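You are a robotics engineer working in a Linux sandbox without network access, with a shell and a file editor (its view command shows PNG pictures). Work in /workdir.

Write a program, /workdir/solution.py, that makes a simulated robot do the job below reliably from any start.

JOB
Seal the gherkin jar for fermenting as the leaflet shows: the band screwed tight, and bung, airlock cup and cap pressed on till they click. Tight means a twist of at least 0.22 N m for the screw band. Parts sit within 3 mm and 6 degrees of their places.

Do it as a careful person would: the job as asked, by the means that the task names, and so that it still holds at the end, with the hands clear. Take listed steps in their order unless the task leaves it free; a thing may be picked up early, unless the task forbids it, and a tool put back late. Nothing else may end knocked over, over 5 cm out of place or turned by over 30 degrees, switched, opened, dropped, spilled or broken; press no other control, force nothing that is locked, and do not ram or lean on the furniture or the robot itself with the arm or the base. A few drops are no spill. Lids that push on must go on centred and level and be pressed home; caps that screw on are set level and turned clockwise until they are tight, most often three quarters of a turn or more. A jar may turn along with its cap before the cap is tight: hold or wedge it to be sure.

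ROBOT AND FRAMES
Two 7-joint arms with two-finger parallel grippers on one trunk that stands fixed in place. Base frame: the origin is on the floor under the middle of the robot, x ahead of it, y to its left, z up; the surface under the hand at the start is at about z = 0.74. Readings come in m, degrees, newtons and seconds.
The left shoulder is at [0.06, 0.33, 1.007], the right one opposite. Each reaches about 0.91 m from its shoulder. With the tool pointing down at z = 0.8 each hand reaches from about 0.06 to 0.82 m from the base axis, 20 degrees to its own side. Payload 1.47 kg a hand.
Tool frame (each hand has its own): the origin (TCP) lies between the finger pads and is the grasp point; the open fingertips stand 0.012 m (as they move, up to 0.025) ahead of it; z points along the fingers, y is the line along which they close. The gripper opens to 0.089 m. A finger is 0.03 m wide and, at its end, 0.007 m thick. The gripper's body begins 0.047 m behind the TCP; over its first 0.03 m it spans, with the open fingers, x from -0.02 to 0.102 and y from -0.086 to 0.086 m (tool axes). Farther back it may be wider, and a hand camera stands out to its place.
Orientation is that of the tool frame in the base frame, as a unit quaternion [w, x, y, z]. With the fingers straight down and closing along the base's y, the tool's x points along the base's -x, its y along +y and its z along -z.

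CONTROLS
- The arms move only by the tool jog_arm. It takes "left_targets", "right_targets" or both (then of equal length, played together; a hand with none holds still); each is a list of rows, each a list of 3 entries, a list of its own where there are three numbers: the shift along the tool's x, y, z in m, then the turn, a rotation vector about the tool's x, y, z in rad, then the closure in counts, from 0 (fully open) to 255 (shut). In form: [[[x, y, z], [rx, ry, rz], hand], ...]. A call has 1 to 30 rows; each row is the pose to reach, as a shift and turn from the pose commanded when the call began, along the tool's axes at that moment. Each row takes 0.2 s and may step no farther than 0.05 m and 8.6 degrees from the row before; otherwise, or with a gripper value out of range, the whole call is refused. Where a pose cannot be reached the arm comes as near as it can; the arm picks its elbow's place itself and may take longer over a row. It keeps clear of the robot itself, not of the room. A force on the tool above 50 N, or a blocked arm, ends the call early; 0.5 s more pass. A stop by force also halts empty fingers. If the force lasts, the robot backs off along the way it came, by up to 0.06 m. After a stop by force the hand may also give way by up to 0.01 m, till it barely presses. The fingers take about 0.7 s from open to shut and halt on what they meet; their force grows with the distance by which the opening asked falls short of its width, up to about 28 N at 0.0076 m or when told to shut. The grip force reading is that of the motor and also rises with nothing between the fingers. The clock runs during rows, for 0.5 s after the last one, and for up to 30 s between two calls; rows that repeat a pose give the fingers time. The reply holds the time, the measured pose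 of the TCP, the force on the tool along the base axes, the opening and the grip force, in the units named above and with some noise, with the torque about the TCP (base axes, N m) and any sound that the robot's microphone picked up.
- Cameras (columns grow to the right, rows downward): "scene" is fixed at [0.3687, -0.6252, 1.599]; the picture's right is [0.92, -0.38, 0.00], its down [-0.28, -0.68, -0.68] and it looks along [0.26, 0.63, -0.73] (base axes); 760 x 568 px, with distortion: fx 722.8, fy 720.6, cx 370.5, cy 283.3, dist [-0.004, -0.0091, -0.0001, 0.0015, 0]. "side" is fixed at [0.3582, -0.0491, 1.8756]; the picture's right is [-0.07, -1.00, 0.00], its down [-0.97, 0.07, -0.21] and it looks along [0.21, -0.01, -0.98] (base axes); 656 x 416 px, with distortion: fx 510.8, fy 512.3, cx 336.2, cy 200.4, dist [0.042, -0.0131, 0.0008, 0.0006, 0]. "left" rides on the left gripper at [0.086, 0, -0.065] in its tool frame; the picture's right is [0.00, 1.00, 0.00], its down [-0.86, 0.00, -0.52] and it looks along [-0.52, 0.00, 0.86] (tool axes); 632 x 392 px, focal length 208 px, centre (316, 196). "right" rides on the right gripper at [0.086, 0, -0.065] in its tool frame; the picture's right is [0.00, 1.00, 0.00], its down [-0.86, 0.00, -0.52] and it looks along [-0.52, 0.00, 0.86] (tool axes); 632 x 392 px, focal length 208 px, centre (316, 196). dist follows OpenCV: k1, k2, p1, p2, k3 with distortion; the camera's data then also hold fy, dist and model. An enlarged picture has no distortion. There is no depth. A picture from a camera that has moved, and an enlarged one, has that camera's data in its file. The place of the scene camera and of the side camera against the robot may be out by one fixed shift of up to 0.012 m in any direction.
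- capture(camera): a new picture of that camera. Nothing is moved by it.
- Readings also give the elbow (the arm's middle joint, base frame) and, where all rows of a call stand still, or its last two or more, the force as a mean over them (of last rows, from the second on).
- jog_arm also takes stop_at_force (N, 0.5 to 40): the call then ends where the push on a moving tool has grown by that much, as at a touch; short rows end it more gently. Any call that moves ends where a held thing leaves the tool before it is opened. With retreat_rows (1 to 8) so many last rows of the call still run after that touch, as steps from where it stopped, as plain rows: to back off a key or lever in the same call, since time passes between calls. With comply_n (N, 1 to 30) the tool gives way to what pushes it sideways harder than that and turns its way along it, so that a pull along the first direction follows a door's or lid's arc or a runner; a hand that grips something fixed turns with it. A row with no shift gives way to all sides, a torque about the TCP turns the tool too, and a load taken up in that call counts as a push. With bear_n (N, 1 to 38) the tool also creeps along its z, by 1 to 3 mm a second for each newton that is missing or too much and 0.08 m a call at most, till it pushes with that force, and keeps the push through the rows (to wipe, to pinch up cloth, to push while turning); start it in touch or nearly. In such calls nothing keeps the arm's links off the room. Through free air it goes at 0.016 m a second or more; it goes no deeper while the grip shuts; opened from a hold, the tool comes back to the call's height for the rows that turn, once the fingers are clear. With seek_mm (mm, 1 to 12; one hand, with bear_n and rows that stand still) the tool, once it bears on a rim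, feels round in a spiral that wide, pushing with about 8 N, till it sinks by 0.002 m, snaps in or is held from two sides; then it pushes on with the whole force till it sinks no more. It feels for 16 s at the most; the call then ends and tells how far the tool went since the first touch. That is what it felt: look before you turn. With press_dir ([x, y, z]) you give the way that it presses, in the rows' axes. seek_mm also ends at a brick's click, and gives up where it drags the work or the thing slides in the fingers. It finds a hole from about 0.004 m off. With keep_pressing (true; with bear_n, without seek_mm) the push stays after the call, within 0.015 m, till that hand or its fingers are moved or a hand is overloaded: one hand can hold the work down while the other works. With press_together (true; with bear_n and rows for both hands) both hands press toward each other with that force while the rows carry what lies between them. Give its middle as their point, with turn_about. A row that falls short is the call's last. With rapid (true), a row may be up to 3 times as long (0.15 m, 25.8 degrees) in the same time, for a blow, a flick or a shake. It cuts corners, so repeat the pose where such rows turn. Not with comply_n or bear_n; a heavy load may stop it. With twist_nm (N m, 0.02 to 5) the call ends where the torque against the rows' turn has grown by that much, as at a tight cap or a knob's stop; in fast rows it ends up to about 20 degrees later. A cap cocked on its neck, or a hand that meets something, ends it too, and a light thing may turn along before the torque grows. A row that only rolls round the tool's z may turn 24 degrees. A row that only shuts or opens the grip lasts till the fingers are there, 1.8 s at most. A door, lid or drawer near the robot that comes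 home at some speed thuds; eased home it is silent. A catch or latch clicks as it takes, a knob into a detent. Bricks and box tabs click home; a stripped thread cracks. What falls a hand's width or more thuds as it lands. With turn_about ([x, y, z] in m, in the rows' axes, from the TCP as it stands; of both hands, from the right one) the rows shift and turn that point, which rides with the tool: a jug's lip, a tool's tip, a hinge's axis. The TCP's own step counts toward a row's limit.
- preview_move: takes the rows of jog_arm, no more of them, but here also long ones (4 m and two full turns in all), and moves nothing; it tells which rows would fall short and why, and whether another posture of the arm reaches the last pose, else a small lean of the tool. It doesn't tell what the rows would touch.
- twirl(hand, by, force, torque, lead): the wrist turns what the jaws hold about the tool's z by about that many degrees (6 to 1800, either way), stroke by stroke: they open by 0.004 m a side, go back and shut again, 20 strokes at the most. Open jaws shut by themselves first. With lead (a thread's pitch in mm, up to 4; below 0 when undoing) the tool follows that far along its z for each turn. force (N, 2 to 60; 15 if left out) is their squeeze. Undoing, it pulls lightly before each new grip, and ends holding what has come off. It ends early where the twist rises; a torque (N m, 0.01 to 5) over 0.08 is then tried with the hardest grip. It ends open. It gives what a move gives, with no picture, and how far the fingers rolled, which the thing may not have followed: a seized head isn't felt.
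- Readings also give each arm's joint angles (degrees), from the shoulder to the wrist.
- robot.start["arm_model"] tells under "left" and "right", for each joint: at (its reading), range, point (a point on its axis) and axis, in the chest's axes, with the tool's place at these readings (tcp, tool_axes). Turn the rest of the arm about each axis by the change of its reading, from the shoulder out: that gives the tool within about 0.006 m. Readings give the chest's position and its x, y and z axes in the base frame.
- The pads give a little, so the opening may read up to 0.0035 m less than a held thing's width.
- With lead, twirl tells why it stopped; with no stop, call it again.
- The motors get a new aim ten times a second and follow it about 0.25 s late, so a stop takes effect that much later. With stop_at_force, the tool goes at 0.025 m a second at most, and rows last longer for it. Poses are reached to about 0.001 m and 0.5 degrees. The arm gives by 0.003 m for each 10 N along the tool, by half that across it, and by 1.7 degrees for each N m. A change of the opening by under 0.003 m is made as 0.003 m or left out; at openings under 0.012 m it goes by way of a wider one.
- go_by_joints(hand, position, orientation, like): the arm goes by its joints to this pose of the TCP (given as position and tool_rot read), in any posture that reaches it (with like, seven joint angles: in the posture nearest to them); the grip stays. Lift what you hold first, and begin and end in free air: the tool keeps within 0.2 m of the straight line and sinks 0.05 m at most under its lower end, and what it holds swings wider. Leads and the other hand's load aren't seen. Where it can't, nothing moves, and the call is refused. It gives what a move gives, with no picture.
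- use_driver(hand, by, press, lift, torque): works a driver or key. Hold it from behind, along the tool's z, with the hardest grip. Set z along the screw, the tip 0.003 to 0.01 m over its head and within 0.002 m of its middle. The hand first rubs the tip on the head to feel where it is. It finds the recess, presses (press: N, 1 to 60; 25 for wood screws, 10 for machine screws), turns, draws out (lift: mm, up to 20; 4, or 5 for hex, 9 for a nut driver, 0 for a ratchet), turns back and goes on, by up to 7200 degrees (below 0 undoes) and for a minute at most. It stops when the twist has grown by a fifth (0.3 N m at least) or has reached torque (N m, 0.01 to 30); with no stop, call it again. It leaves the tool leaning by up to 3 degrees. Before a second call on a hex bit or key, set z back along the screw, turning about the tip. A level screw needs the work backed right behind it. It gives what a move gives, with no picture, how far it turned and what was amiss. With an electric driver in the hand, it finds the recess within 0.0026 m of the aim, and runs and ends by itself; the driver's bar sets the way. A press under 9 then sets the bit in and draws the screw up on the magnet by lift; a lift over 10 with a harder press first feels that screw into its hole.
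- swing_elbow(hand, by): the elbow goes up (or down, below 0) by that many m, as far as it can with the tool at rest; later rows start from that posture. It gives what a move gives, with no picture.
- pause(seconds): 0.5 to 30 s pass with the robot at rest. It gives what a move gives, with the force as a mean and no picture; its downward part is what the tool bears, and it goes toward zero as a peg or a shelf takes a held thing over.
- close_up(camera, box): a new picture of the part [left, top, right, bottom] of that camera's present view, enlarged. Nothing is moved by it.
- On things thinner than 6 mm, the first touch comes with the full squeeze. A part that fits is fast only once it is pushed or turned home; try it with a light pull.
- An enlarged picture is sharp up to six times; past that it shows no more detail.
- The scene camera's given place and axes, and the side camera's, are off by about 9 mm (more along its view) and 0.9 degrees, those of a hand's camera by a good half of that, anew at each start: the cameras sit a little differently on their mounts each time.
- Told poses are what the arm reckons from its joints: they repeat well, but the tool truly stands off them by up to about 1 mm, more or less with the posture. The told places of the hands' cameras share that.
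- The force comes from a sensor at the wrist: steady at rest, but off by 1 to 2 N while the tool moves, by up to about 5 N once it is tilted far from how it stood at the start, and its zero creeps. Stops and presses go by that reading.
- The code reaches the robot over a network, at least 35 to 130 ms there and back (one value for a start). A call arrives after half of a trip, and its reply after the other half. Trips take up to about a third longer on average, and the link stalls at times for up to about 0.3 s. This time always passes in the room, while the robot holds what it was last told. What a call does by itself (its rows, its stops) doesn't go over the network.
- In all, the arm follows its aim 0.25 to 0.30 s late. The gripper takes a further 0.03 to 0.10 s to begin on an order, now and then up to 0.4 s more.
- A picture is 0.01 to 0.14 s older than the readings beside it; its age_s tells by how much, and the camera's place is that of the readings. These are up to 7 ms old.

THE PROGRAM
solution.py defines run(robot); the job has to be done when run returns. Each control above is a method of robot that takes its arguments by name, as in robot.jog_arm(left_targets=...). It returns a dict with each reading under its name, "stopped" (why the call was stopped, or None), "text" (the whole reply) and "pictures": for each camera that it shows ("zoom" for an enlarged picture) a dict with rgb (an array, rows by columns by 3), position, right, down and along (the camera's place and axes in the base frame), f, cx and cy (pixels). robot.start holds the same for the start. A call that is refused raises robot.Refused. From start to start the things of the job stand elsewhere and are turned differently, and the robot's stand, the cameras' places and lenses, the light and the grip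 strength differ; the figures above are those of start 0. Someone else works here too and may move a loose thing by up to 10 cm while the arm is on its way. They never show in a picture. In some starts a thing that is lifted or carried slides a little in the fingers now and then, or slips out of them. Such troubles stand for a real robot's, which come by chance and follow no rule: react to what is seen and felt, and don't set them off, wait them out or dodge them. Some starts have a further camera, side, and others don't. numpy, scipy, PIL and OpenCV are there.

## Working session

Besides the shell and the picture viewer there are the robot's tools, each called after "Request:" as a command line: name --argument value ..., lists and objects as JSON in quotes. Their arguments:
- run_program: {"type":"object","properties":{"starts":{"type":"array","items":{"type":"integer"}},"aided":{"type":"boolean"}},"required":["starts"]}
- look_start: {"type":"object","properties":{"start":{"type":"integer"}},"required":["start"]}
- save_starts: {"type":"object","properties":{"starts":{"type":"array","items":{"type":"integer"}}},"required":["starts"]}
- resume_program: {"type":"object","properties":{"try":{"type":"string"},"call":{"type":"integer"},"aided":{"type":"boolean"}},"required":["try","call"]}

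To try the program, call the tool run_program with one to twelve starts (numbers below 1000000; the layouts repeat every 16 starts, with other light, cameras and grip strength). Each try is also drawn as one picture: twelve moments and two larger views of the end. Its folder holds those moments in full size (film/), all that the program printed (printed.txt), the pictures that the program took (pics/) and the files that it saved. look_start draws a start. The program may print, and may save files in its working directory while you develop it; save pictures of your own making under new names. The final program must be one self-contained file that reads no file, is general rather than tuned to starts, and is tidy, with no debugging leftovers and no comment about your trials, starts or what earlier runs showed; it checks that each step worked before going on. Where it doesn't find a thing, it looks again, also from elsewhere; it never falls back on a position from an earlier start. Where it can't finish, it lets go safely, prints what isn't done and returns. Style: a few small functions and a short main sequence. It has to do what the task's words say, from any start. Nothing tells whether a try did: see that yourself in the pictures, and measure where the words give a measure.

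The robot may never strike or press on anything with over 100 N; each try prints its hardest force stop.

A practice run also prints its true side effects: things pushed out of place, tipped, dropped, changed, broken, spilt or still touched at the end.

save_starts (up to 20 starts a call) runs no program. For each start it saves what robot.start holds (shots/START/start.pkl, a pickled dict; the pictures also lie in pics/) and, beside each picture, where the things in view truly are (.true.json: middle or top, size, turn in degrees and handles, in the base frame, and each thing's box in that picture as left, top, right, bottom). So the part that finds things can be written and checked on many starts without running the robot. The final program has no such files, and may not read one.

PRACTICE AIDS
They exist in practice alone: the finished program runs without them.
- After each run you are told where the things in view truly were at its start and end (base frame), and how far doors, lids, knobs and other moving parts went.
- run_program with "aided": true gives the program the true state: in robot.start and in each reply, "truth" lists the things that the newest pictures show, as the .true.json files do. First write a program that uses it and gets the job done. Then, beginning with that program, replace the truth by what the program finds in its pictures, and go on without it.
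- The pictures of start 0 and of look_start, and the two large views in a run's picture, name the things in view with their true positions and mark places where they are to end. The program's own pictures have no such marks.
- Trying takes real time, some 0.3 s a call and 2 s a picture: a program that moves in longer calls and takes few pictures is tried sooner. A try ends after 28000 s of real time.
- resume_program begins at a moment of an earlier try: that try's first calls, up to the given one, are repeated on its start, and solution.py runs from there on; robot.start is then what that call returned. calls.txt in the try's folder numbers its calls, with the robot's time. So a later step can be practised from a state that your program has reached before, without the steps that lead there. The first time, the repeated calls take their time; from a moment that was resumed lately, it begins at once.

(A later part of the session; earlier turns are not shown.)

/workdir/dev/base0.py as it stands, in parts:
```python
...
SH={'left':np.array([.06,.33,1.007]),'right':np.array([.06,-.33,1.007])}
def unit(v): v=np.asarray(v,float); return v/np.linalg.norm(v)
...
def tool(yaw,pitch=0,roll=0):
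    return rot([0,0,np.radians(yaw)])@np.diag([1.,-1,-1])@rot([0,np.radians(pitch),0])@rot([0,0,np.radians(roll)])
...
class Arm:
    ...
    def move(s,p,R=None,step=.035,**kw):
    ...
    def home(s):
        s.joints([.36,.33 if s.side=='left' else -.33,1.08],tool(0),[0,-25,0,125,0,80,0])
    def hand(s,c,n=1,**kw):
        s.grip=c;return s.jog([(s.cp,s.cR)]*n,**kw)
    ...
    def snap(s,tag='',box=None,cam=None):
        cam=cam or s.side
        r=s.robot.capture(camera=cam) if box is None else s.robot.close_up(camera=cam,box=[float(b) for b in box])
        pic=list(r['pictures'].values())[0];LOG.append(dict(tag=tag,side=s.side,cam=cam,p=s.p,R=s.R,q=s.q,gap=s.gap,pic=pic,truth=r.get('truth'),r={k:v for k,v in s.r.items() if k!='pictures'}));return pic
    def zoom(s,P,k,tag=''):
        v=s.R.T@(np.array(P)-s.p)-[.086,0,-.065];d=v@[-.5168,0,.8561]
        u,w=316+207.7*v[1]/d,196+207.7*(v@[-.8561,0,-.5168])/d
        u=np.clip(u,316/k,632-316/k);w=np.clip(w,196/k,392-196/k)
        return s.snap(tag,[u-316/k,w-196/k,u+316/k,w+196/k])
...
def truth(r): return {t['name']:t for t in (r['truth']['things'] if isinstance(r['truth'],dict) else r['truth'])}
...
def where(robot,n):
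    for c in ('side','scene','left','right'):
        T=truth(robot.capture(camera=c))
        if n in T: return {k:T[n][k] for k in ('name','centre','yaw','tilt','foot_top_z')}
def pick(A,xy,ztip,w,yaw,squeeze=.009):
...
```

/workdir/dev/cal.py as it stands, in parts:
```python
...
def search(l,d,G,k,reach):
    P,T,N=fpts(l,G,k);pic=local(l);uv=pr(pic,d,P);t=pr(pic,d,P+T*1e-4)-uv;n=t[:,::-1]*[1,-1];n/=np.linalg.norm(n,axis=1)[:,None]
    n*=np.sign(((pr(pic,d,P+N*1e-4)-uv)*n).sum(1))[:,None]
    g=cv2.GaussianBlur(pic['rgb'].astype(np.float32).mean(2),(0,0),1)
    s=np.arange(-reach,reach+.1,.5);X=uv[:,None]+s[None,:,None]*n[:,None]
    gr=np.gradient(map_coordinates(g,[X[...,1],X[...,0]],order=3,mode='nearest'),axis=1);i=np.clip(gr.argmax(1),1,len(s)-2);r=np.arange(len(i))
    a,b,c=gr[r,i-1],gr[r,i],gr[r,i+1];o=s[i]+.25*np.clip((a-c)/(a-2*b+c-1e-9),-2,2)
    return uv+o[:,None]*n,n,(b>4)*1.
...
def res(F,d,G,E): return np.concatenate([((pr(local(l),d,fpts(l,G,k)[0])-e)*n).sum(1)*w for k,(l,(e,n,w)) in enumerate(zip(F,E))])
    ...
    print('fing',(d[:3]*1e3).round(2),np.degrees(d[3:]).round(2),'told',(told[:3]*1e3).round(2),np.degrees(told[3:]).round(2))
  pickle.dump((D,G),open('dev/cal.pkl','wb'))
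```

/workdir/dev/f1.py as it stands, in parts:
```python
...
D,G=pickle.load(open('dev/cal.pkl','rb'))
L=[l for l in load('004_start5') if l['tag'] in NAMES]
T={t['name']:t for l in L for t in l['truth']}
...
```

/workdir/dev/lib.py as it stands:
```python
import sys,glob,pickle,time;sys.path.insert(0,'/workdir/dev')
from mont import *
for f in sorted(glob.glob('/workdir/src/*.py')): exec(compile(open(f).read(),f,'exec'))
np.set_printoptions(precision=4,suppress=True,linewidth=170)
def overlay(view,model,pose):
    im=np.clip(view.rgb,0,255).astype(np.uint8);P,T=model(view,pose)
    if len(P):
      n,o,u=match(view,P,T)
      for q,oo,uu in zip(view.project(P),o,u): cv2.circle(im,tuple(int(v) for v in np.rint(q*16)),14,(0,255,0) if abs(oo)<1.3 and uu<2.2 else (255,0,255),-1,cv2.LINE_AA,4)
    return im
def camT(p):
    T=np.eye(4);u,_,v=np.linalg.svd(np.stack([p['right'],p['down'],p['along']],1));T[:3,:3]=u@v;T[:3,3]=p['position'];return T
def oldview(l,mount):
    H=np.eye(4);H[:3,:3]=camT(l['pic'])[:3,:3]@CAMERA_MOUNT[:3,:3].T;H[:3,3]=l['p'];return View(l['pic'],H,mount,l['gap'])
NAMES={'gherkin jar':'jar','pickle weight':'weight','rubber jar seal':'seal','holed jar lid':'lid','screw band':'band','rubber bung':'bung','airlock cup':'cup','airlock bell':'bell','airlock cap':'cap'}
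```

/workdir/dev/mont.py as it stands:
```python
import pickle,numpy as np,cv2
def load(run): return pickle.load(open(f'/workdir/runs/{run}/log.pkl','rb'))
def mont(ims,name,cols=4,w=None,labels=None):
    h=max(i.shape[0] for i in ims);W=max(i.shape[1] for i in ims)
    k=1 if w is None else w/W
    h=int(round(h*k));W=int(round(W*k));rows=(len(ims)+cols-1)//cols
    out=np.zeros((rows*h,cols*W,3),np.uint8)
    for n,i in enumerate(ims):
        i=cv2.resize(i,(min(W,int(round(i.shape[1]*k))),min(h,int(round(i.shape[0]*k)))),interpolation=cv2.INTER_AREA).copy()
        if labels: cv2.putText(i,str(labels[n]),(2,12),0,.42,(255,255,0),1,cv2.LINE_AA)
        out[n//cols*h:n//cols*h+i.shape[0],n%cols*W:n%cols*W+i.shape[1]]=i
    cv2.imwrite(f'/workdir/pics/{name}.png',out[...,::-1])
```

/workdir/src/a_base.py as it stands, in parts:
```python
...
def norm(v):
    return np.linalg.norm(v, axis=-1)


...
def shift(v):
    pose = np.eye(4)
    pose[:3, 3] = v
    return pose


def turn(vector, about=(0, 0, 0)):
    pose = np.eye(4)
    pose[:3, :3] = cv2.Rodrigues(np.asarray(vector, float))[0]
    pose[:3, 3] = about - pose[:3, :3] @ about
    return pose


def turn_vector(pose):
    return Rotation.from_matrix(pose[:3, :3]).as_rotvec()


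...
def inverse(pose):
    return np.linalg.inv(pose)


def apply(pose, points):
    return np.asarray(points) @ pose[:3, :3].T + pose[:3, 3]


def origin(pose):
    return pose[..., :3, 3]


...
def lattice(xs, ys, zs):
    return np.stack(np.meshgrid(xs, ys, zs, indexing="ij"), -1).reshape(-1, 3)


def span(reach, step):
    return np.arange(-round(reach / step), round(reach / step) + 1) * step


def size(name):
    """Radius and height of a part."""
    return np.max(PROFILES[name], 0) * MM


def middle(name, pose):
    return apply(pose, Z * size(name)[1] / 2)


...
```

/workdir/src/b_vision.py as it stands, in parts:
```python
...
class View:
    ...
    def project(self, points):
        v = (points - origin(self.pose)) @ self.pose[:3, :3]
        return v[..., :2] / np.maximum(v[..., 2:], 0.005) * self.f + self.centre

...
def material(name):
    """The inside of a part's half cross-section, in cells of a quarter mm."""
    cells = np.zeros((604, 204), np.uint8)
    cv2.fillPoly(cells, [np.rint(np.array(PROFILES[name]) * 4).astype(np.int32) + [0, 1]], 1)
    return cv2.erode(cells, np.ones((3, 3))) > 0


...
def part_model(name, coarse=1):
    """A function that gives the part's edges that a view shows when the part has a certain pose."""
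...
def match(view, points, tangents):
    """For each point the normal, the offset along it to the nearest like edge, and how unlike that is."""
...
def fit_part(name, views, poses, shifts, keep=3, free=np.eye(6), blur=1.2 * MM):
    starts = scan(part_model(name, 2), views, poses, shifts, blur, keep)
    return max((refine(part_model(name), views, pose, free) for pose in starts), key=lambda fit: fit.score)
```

View /workdir/pics/m.png

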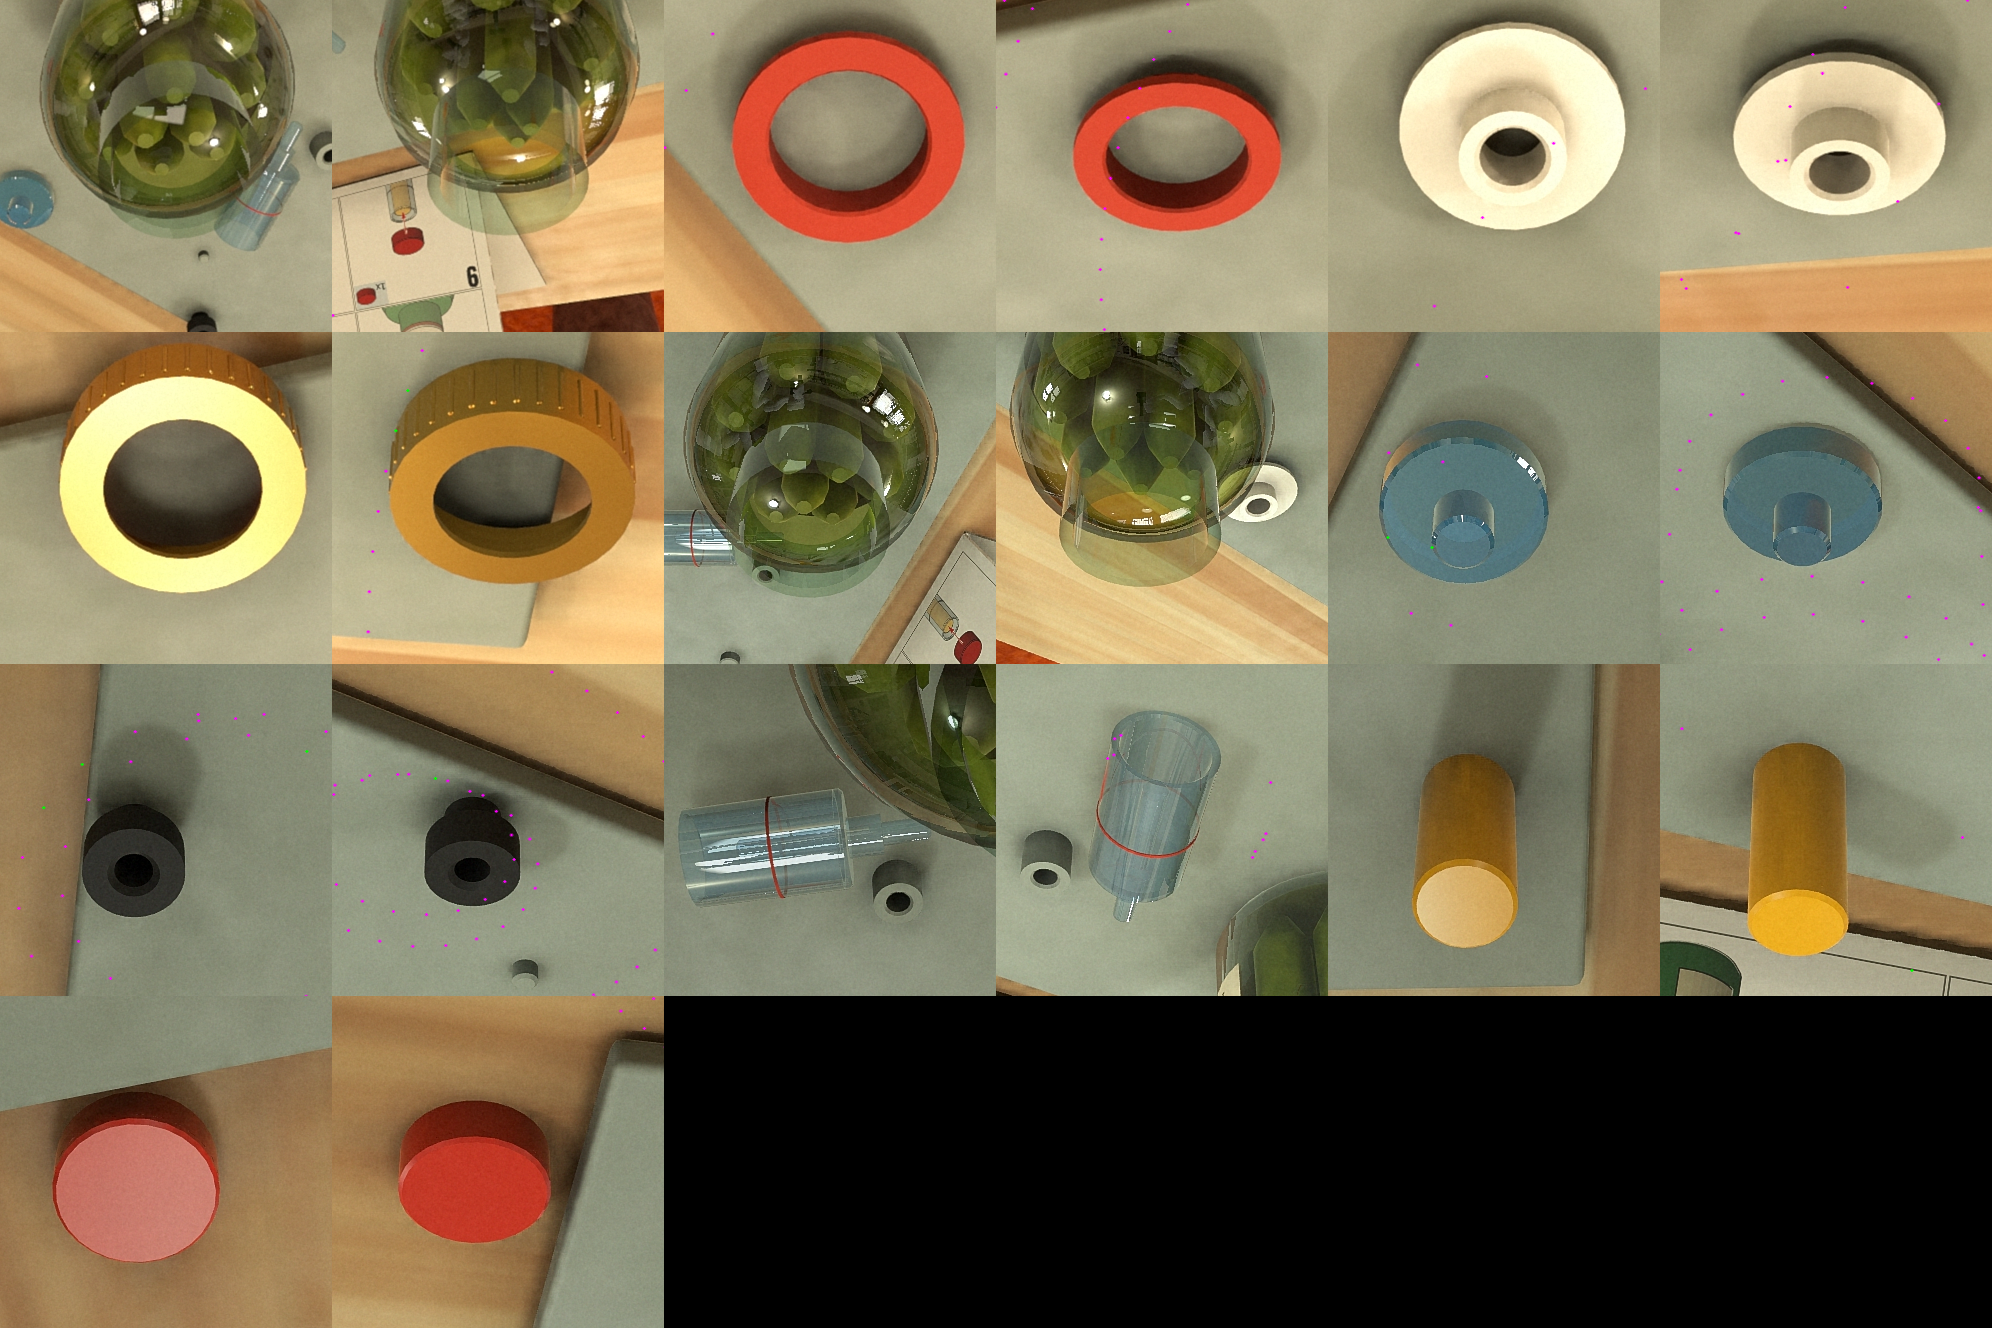

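```bash
cd /workdir; cat > dev/e8.py <<'E'
def main(robot,L,R):
    T=truth(robot.start);R.home();L.home();rng=np.random.default_rng(0)
    for A in (L,R):
        sg=1 if A is L else -1
        A.move([.40,sg*.25,1.0],tool(-sg*15,52))
        for c in (0,90,150,205):
            A.hand(c,2);A.snap('fing',[190,196,442,352])
        A.grip=0
        names=[n for n in sorted(T,key=lambda n:np.linalg.norm(T[n]['centre']-SH[A.side])) if max(T[n]['size'])<.1][:4]+['gherkin jar']
        for n in names:
            P=np.array(T[n]['centre']);sz=max(T[n]['size']);d=P-SH[A.side];az=np.degrees(np.arctan2(d[1],d[0]))
            if n=='gherkin jar':P[2]=.88;sz=.08
            for yaw,pitch,dx,dy,z in ((az,15,0,.4,.95),(az+100,0,-.7,-.3,.94),(az-100,0,-.2,.5,.94),(az-150,-15,-.5,0,1.0)):
                Rr=tool(yaw,pitch);al=Rr@unit([dx,dy,1]);c=Rr@[.086,0,-.065];dist=(z+c[2]-P[2])/-al[2];p=P-al*dist-c
                if np.linalg.norm(p-.247*Rr[:,2]-SH[A.side])>.69: continue
                A.move(p,Rr);A.zoom(P,min(6,392/(1.9*sz/dist*208)),n)
        A.move([.36,sg*.33,1.08],tool(0));A.home()
E
cat dev/base0.py dev/e8.py > solution.py
```

```text
(no output)
```

Request:
run_program --starts '[5,1,15]' --aided true

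```text
start 5: the program ran to its end; ended at 182 s after 98 calls; force stops 0; side effects: none; picture: runs/010_start5/film.png
truly, at the start (base frame, m): gherkin jar middle [0.632, -0.08, 0.829], turned 38.0 degrees; pickle weight middle [0.5, -0.087, 0.765], turned 16.0 degrees; rubber jar seal middle [0.509, 0.051, 0.759], turned 80.0 degrees; holed jar lid middle [0.673, 0.054, 0.764], turned -111.0 degrees; airlock bell middle [0.713, -0.317, 0.777], turned 164.0 degrees; screw band middle [0.641, 0.209, 0.763], turned -113.0 degrees; rubber bung middle [0.492, -0.253, 0.764], turned -12.0 degrees; airlock cup middle [0.611, -0.189, 0.771], turned 21.0 degrees; airlock cap middle [0.534, -0.408, 0.747], turned -18.0 degrees; pickling board middle [0.604, -0.078, 0.755], turned -88.0 degrees
truly, at the end (base frame, m): gherkin jar middle [0.632, -0.08, 0.829], turned 38.0 degrees; pickle weight middle [0.5, -0.087, 0.765], turned 16.0 degrees; rubber jar seal middle [0.509, 0.051, 0.759], turned 80.0 degrees; holed jar lid middle [0.673, 0.054, 0.764], turned -111.0 degrees; airlock bell middle [0.713, -0.317, 0.777], turned 164.0 degrees; screw band middle [0.641, 0.209, 0.763], turned -113.0 degrees; rubber bung middle [0.492, -0.253, 0.764], turned -12.0 degrees; airlock cup middle [0.611, -0.189, 0.771], turned 21.0 degrees; airlock cap middle [0.534, -0.408, 0.747], turned -18.0 degrees

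start 1: the program ran to its end; ended at 190 s after 99 calls; force stops 0; side effects: none; picture: runs/010_start1/film.png
truly, at the start (base frame, m): gherkin jar middle [0.653, -0.105, 0.829], turned 75.0 degrees; pickle weight middle [0.458, -0.141, 0.751], turned -42.0 degrees; rubber jar seal middle [0.437, 0.125, 0.745], turned 102.0 degrees; holed jar lid middle [0.67, 0.045, 0.764], turned 89.0 degrees; airlock bell middle [0.72, -0.29, 0.777], turned 21.0 degrees; screw band middle [0.597, 0.245, 0.763], turned -145.0 degrees; rubber bung middle [0.533, 0.024, 0.764], turned -89.0 degrees; airlock cup middle [0.593, 0.076, 0.771], turned 155.0 degrees; airlock cap middle [0.537, -0.339, 0.761], turned -94.0 degrees
truly, at the end (base frame, m): gherkin jar middle [0.653, -0.105, 0.829], turned 75.0 degrees; pickle weight middle [0.458, -0.141, 0.751], turned -42.0 degrees; rubber jar seal middle [0.437, 0.125, 0.745], turned 102.0 degrees; holed jar lid middle [0.67, 0.045, 0.764], turned 89.0 degrees; airlock bell middle [0.72, -0.29, 0.777], turned 21.0 degrees; screw band middle [0.597, 0.245, 0.763], turned -145.0 degrees; rubber bung middle [0.533, 0.024, 0.764], turned -89.0 degrees; airlock cup middle [0.593, 0.076, 0.771], turned 155.0 degrees; airlock cap middle [0.537, -0.339, 0.761], turned -94.0 degrees
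SHORT right [0.3921 0.2403 0.94  ] chest axes: [[1.0, 0.0, 0.0], [0.0, 1.0, 0.0], [0.0, 0.0, 1.0]]

start 15: the program ran to its end; ended at 188 s after 102 calls; force stops 0; side effects: none; picture: runs/010_start15/film.png
truly, at the start (base frame, m): gherkin jar middle [0.704, 0.047, 0.829], turned 161.0 degrees; pickle weight middle [0.507, 0.257, 0.765], turned -73.0 degrees; rubber jar seal middle [0.537, 0.001, 0.759], turned -162.0 degrees; holed jar lid middle [0.7, 0.203, 0.764], turned 140.0 degrees; airlock bell middle [0.598, -0.238, 0.777], turned 27.0 degrees; screw band middle [0.679, 0.304, 0.763], turned -111.0 degrees; rubber bung middle [0.443, 0.018, 0.75], turned -39.0 degrees; airlock cup middle [0.586, -0.171, 0.771], turned -142.0 degrees; airlock cap middle [0.452, -0.049, 0.747], turned 31.0 degrees; pickling board middle [0.613, 0.021, 0.755], turned -90.0 degrees
truly, at the end (base frame, m): gherkin jar middle [0.704, 0.047, 0.829], turned 161.0 degrees; pickle weight middle [0.507, 0.257, 0.765], turned -73.0 degrees; rubber jar seal middle [0.537, 0.001, 0.759], turned -162.0 degrees; holed jar lid middle [0.7, 0.203, 0.764], turned 140.0 degrees; airlock bell middle [0.598, -0.238, 0.777], turned 27.0 degrees; screw band middle [0.679, 0.304, 0.763], turned -111.0 degrees; rubber bung middle [0.443, 0.018, 0.75], turned -39.0 degrees; airlock cup middle [0.586, -0.171, 0.771], turned -142.0 degrees; airlock cap middle [0.452, -0.049, 0.747], turned 31.0 degrees
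```

```bash
cd /workdir; cat > dev/f2.py <<'E'
import cal
from lib import *
from scipy.optimize import least_squares
import scipy.sparse as sp, scipy.sparse.linalg as sl
_,G=pickle.load(open('dev/cal.pkl','rb'))
HANDS=[]
for run in ('010_start5','010_start1','010_start15'):
  for side in ('left','right'):
    L=[l for l in load(run)+(load('004_start5') if run[-2:]=='t5' else []) if l['side']==side];F=[l for l in L if l['tag']=='fing'];d=np.zeros(6)
    for reach in (50,30,15,8,5,5):
        E=[cal.search(l,d,G,k,reach) for k,l in enumerate(F)]
        d=least_squares(lambda d:np.r_[cal.res(F,d,G,E),d[3:]*(reach-5)*20],d,loss='soft_l1',f_scale=reach/10,x_scale=.01).x
    M0=CAMERA_MOUNT@shift(d[:3])@turn(d[3:]);T={t['name']:t for l in L for t in l['truth'] or []};items=[]
    for n,k in NAMES.items():
        V=[oldview(l,M0) for l in L if l['tag']==n]
        if len(V)<2: continue
        p0=shift(T[n]['centre'])@(turn(90*DEG*Y) if k=='cup' else np.eye(4))@shift(-Z*size(k)[1]/2)
        f=fit_part(k,V,[p0] if k!='cup' else [turn(a*Z,middle(k,p0))@p0 for a in np.arange(0,6.28,.1)],lattice(*[span(.005,.001)]*3))
        c=np.array(T[n]['centre']);c[2]=T[n]['foot_top_z'][0]+(size(k)[1]/2 if k!='cup' else .017)
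        for v in V:
            g=fit_part(k,[v],[f.pose],lattice(span(.003,.0005),span(.003,.0005),[0])@v.pose[:3,:3].T,1,np.c_[v.pose[:3,:2].T,np.zeros((2,3))]);v.off=origin(g.pose)-origin(f.pose);v.H=v.hand;v.rgb=v.rgb.astype(np.uint8)
        items.append(dict(k=k,V=V,pose=f.pose,c=c))
    HANDS.append(dict(name=run+side,M0=M0,M=M0,items=items,F=F))
U={k:[np.unique(np.array(p)[:,j]).astype(float) for j in (0,1)] for k,p in PROFILES.items()};P0={k:np.array(p,float) for k,p in PROFILES.items()};CUR={k:[u.copy() for u in U[k]] for k in U}
for it,width in enumerate((4,4,3,3,2,2,1.5,1.5,1,1,1,1)):
    idx={};blocks=[]
    def I(key,n):
        if key not in idx: idx[key]=np.arange(n)+sum(len(v) for v in idx.values())
        return idx[key]
    for hi,h in enumerate(HANDS):
      for ii,m in enumerate(h['items']):
        k=m['k'];pose=m['pose'];sh=[]
        blocks.append((I((hi,ii),6),np.diag([1e3/.6]*3+[30]*3),np.r_[(m['c']-middle(k,pose))*1e3/.6,0,0,0]))
        for vi,v in enumerate(m['V']):
            v.hand=shift(-v.off)@v.H;v.pose=v.hand@h['M'];Pn,Tn=part_model(k)(v,pose)
            if len(Pn)<5: continue
            n,o,u=match(v,Pn,Tn);uv=v.project(Pn);S=np.stack([((v.project(Pn+1e-5*e)-uv)*n).sum(1) for e in (X,Y,Z)],1)/1e-5
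            w=np.sqrt(1/(1+(u/2.5)**4)/(1+(o/width)**2)**1.5)*(.3 if k in('jar','cup') else 1);Sc=S@v.pose[:3,:3];Pc=apply(inverse(v.pose),Pn);q=apply(inverse(pose),Pn);Sq=S@pose[:3,:3];r=norm(q[:,:2])
            B=[np.stack([np.interp(val*1e3,CUR[k][j],e) for e in np.eye(len(U[k][j]))],1) for j,val in enumerate((r,q[:,2]))]
            J=np.c_[-Sc,-np.cross(Pc,Sc),S,np.cross(Pn-origin(pose),S),S,B[0]*((Sq[:,:2]*q[:,:2]).sum(1)/r)[:,None]*1e-3,B[1]*Sq[:,2:]*1e-3]
            blocks.append((np.r_[I(hi,6),I((hi,ii),6),I((hi,ii,vi),3),I((k,0),len(U[k][0])),I((k,1),len(U[k][1]))],J*w[:,None],o*w));blocks.append((I((hi,ii,vi),3),np.eye(3)/.0003,-v.off/.0003));sh.append(np.mean((abs(o)<1.3)&(u<2.2)))
        m['sh']=np.mean(sh)
    for k in U:
      for j in (0,1):
        w=np.full(len(U[k][j]),1/.2);w[-1]=1/(.02 if j or k not in('weight','cap','bung','band') else .1);w[U[k][j]==0]=1e3;blocks.append((I((k,j),len(w)),np.diag(w),(U[k][j]-CUR[k][j])*w))
    N=sum(len(v) for v in idx.values());A=np.zeros((N,N));b=np.zeros(N)
    for i,J,r in blocks: A[np.ix_(i,i)]+=J.T@J;b[i]+=J.T@r
    x=np.linalg.solve(A,b)
    for hi,h in enumerate(HANDS):
      d=x[idx[hi]];h['M']=h['M']@shift(d[:3])@turn(d[3:])
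      for ii,m in enumerate(h['items']):
        d=x[idx[hi,ii]];m['pose']=shift(d[:3])@turn(d[3:],origin(m['pose']))@m['pose']
        for vi,v in enumerate(m['V']):
            if (hi,ii,vi) in idx: v.off=v.off+x[idx[hi,ii,vi]]
    for k in U:
        for j in (0,1): CUR[k][j]=np.maximum.accumulate(CUR[k][j]+x[idx[k,j]]*(U[k][j]>0))
        PROFILES[k]=[tuple(round(float(np.interp(p[j],U[k][j],CUR[k][j])),2) for j in (0,1)) for p in P0[k]]
    material.cache_clear()
for h in HANDS:
    e=h['M']@inverse(h['M0']);a=inverse(CAMERA_MOUNT)@h['M'];print(h['name'],'tool-frame rot',(turn_vector(e)/DEG).round(2),'at tip',((apply(e,[0,0,.02])-[0,0,.02])*1e3).round(2),'off',(np.std([v.off for m in h['items'] for v in m['V']],0)*1e3).round(2),'abs rot',(turn_vector(a)/DEG).round(2))
    print('   ',' '.join(f"{m['k']}{((middle(m['k'],m['pose'])-m['c'])*1e3).round(1)}{m['sh']:.2f}" for m in h['items']))
for k in U: print(k,PROFILES[k])
pickle.dump([(h['F'],h['M']) for h in HANDS],open('dev/f2.pkl','wb'))
ims=[overlay(v,part_model(m['k']),m['pose'])[:,120:512] for h in HANDS[2::3] for m in h['items'] if m['k'] in('jar','cup') for v in m['V'][:2]];mont(ims,'m',4)
E
time python dev/f2.py
```

```text
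010_start5left tool-frame rot [ 0.05 -0.39  0.03] at tip [-0.02  0.05 -0.32] off [0.2  0.22 0.16] abs rot [-0.62 -0.21  0.07]
    jar[ 0.2 -0.2  0.5]0.67 weight[ 0.7 -0.3  0.9]0.86 seal[1.  0.3 0.6]0.89 lid[1.1 0.1 0.1]0.92 band[0.4 0.3 0.6]0.95
010_start5right tool-frame rot [ 0.04 -0.46  0.05] at tip [-0.1   0.03 -0.18] off [0.13 0.11 0.13] abs rot [-0.05 -0.19  0.34]
    jar[-0.2 -0.4 -0.3]0.75 weight[-0.5 -0.4 -0.2]0.86 bung[-0.9 -0.6 -0.2]0.92 cup[-0.2 -0.3 -0.3]0.78 bell[-0.2  0.1 -0.1]0.94 cap[-1.2 -0.1  0.1]0.95
010_start1left tool-frame rot [ 0.08 -0.11  0.08] at tip [-0.2  -0.05 -0.21] off [0.13 0.15 0.13] abs rot [ 0.06 -0.28  0.14]
    jar[ 0.  -0.1 -0.1]0.77 seal[-0.2 -0.4 -0.2]0.93 band[ 0.1 -0.1 -0.1]0.95 bung[-0.4 -0.2  0.5]0.93 cup[0.1 0.1 0.1]0.76
010_start1right tool-frame rot [-0.04 -0.66  0.12] at tip [-0.17 -0.03 -0.34] off [0.21 0.14 0.17] abs rot [0.39 0.41 0.28]
    jar[ 0.2 -0.1 -0. ]0.66 weight[ 0.7 -0.1  0.6]0.79 seal[ 0.6 -0.4 -0.3]0.86 bung[ 0.2 -0.2 -0.3]0.91 cap[ 0.2 -0.5  0.2]0.94
010_start15left tool-frame rot [ 0.07 -0.43 -0.03] at tip [-0.15  0.11 -0.62] off [0.17 0.15 0.16] abs rot [ 0.13 -0.39 -0.18]
    jar[ 0.1  0.2 -0.1]0.64 weight[-0.4  0.   0.6]0.87 seal[-0.3 -0.2 -0.2]0.88 bung[-0.1  0.2 -0.2]0.88 cap[ 0.2  0.5 -0.1]0.89
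010_start15right tool-frame rot [-0.   -0.26 -0.08] at tip [-0.24  0.21  0.52] off [0.1  0.13 0.08] abs rot [-0.14 -0.22  0.28]
    bung[ 0.  -0.6 -0. ]0.91 cup[-0.4 -0.2 -0. ]0.79 bell[-0.4 -0.5  0.1]0.92 cap[ 0.2 -0.2 -0.1]0.91
jar [(0.0, 0.0), (45.99, 0.0), (49.0, 4.0), (49.0, 94.99), (42.14, 115.07), (26.15, 124.94), (26.15, 150.0), (21.96, 150.0), (21.96, 124.0), (0.0, 124.0)]
weight [(0.0, 0.0), (17.79, 0.0), (19.45, 1.9), (19.45, 9.54), (18.46, 11.02), (7.02, 11.02), (7.02, 22.07), (6.0, 23.0), (0.0, 23.0)]
seal [(17.95, 0.0), (20.3, 0.0), (21.38, 1.04), (21.38, 6.96), (25.98, 6.96), (25.98, 9.98), (18.66, 9.98), (17.95, 9.16)]
lid [(12.06, 0.0), (16.8, 0.0), (16.8, 5.96), (25.94, 5.96), (25.94, 8.93), (12.06, 8.93), (12.06, 20.0), (8.64, 20.0), (7.38, 18.82), (7.38, 5.96), (12.06, 5.96)]
band [(27.51, 0.0), (29.79, 0.0), (29.79, 17.97), (19.38, 17.97), (19.38, 15.89), (27.51, 15.89)]
bung [(4.29, 0.0), (6.43, 0.0), (6.43, 10.01), (11.47, 10.01), (11.47, 19.99), (5.84, 19.99), (4.29, 18.54)]
cup [(0.0, 0.0), (3.96, 0.0), (3.96, 16.08), (6.96, 16.08), (6.96, 28.13), (16.85, 28.13), (16.85, 52.21), (17.3, 52.21), (17.3, 53.31), (16.85, 53.31), (16.85, 82.0), (15.0, 82.0), (15.0, 31.01), (0.0, 31.01)]
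bell [(8.5, 0.0), (10.99, 0.0), (10.99, 44.76), (10.01, 46.0), (0.0, 46.0), (0.0, 43.0), (8.5, 43.0)]
cap [(17.5, 0.0), (20.15, 0.0), (20.15, 12.73), (19.18, 14.01), (0.0, 14.01), (0.0, 11.0), (17.5, 11.0)]
real	0m26.917s
user	0m26.454s
sys	0m0.592s
```

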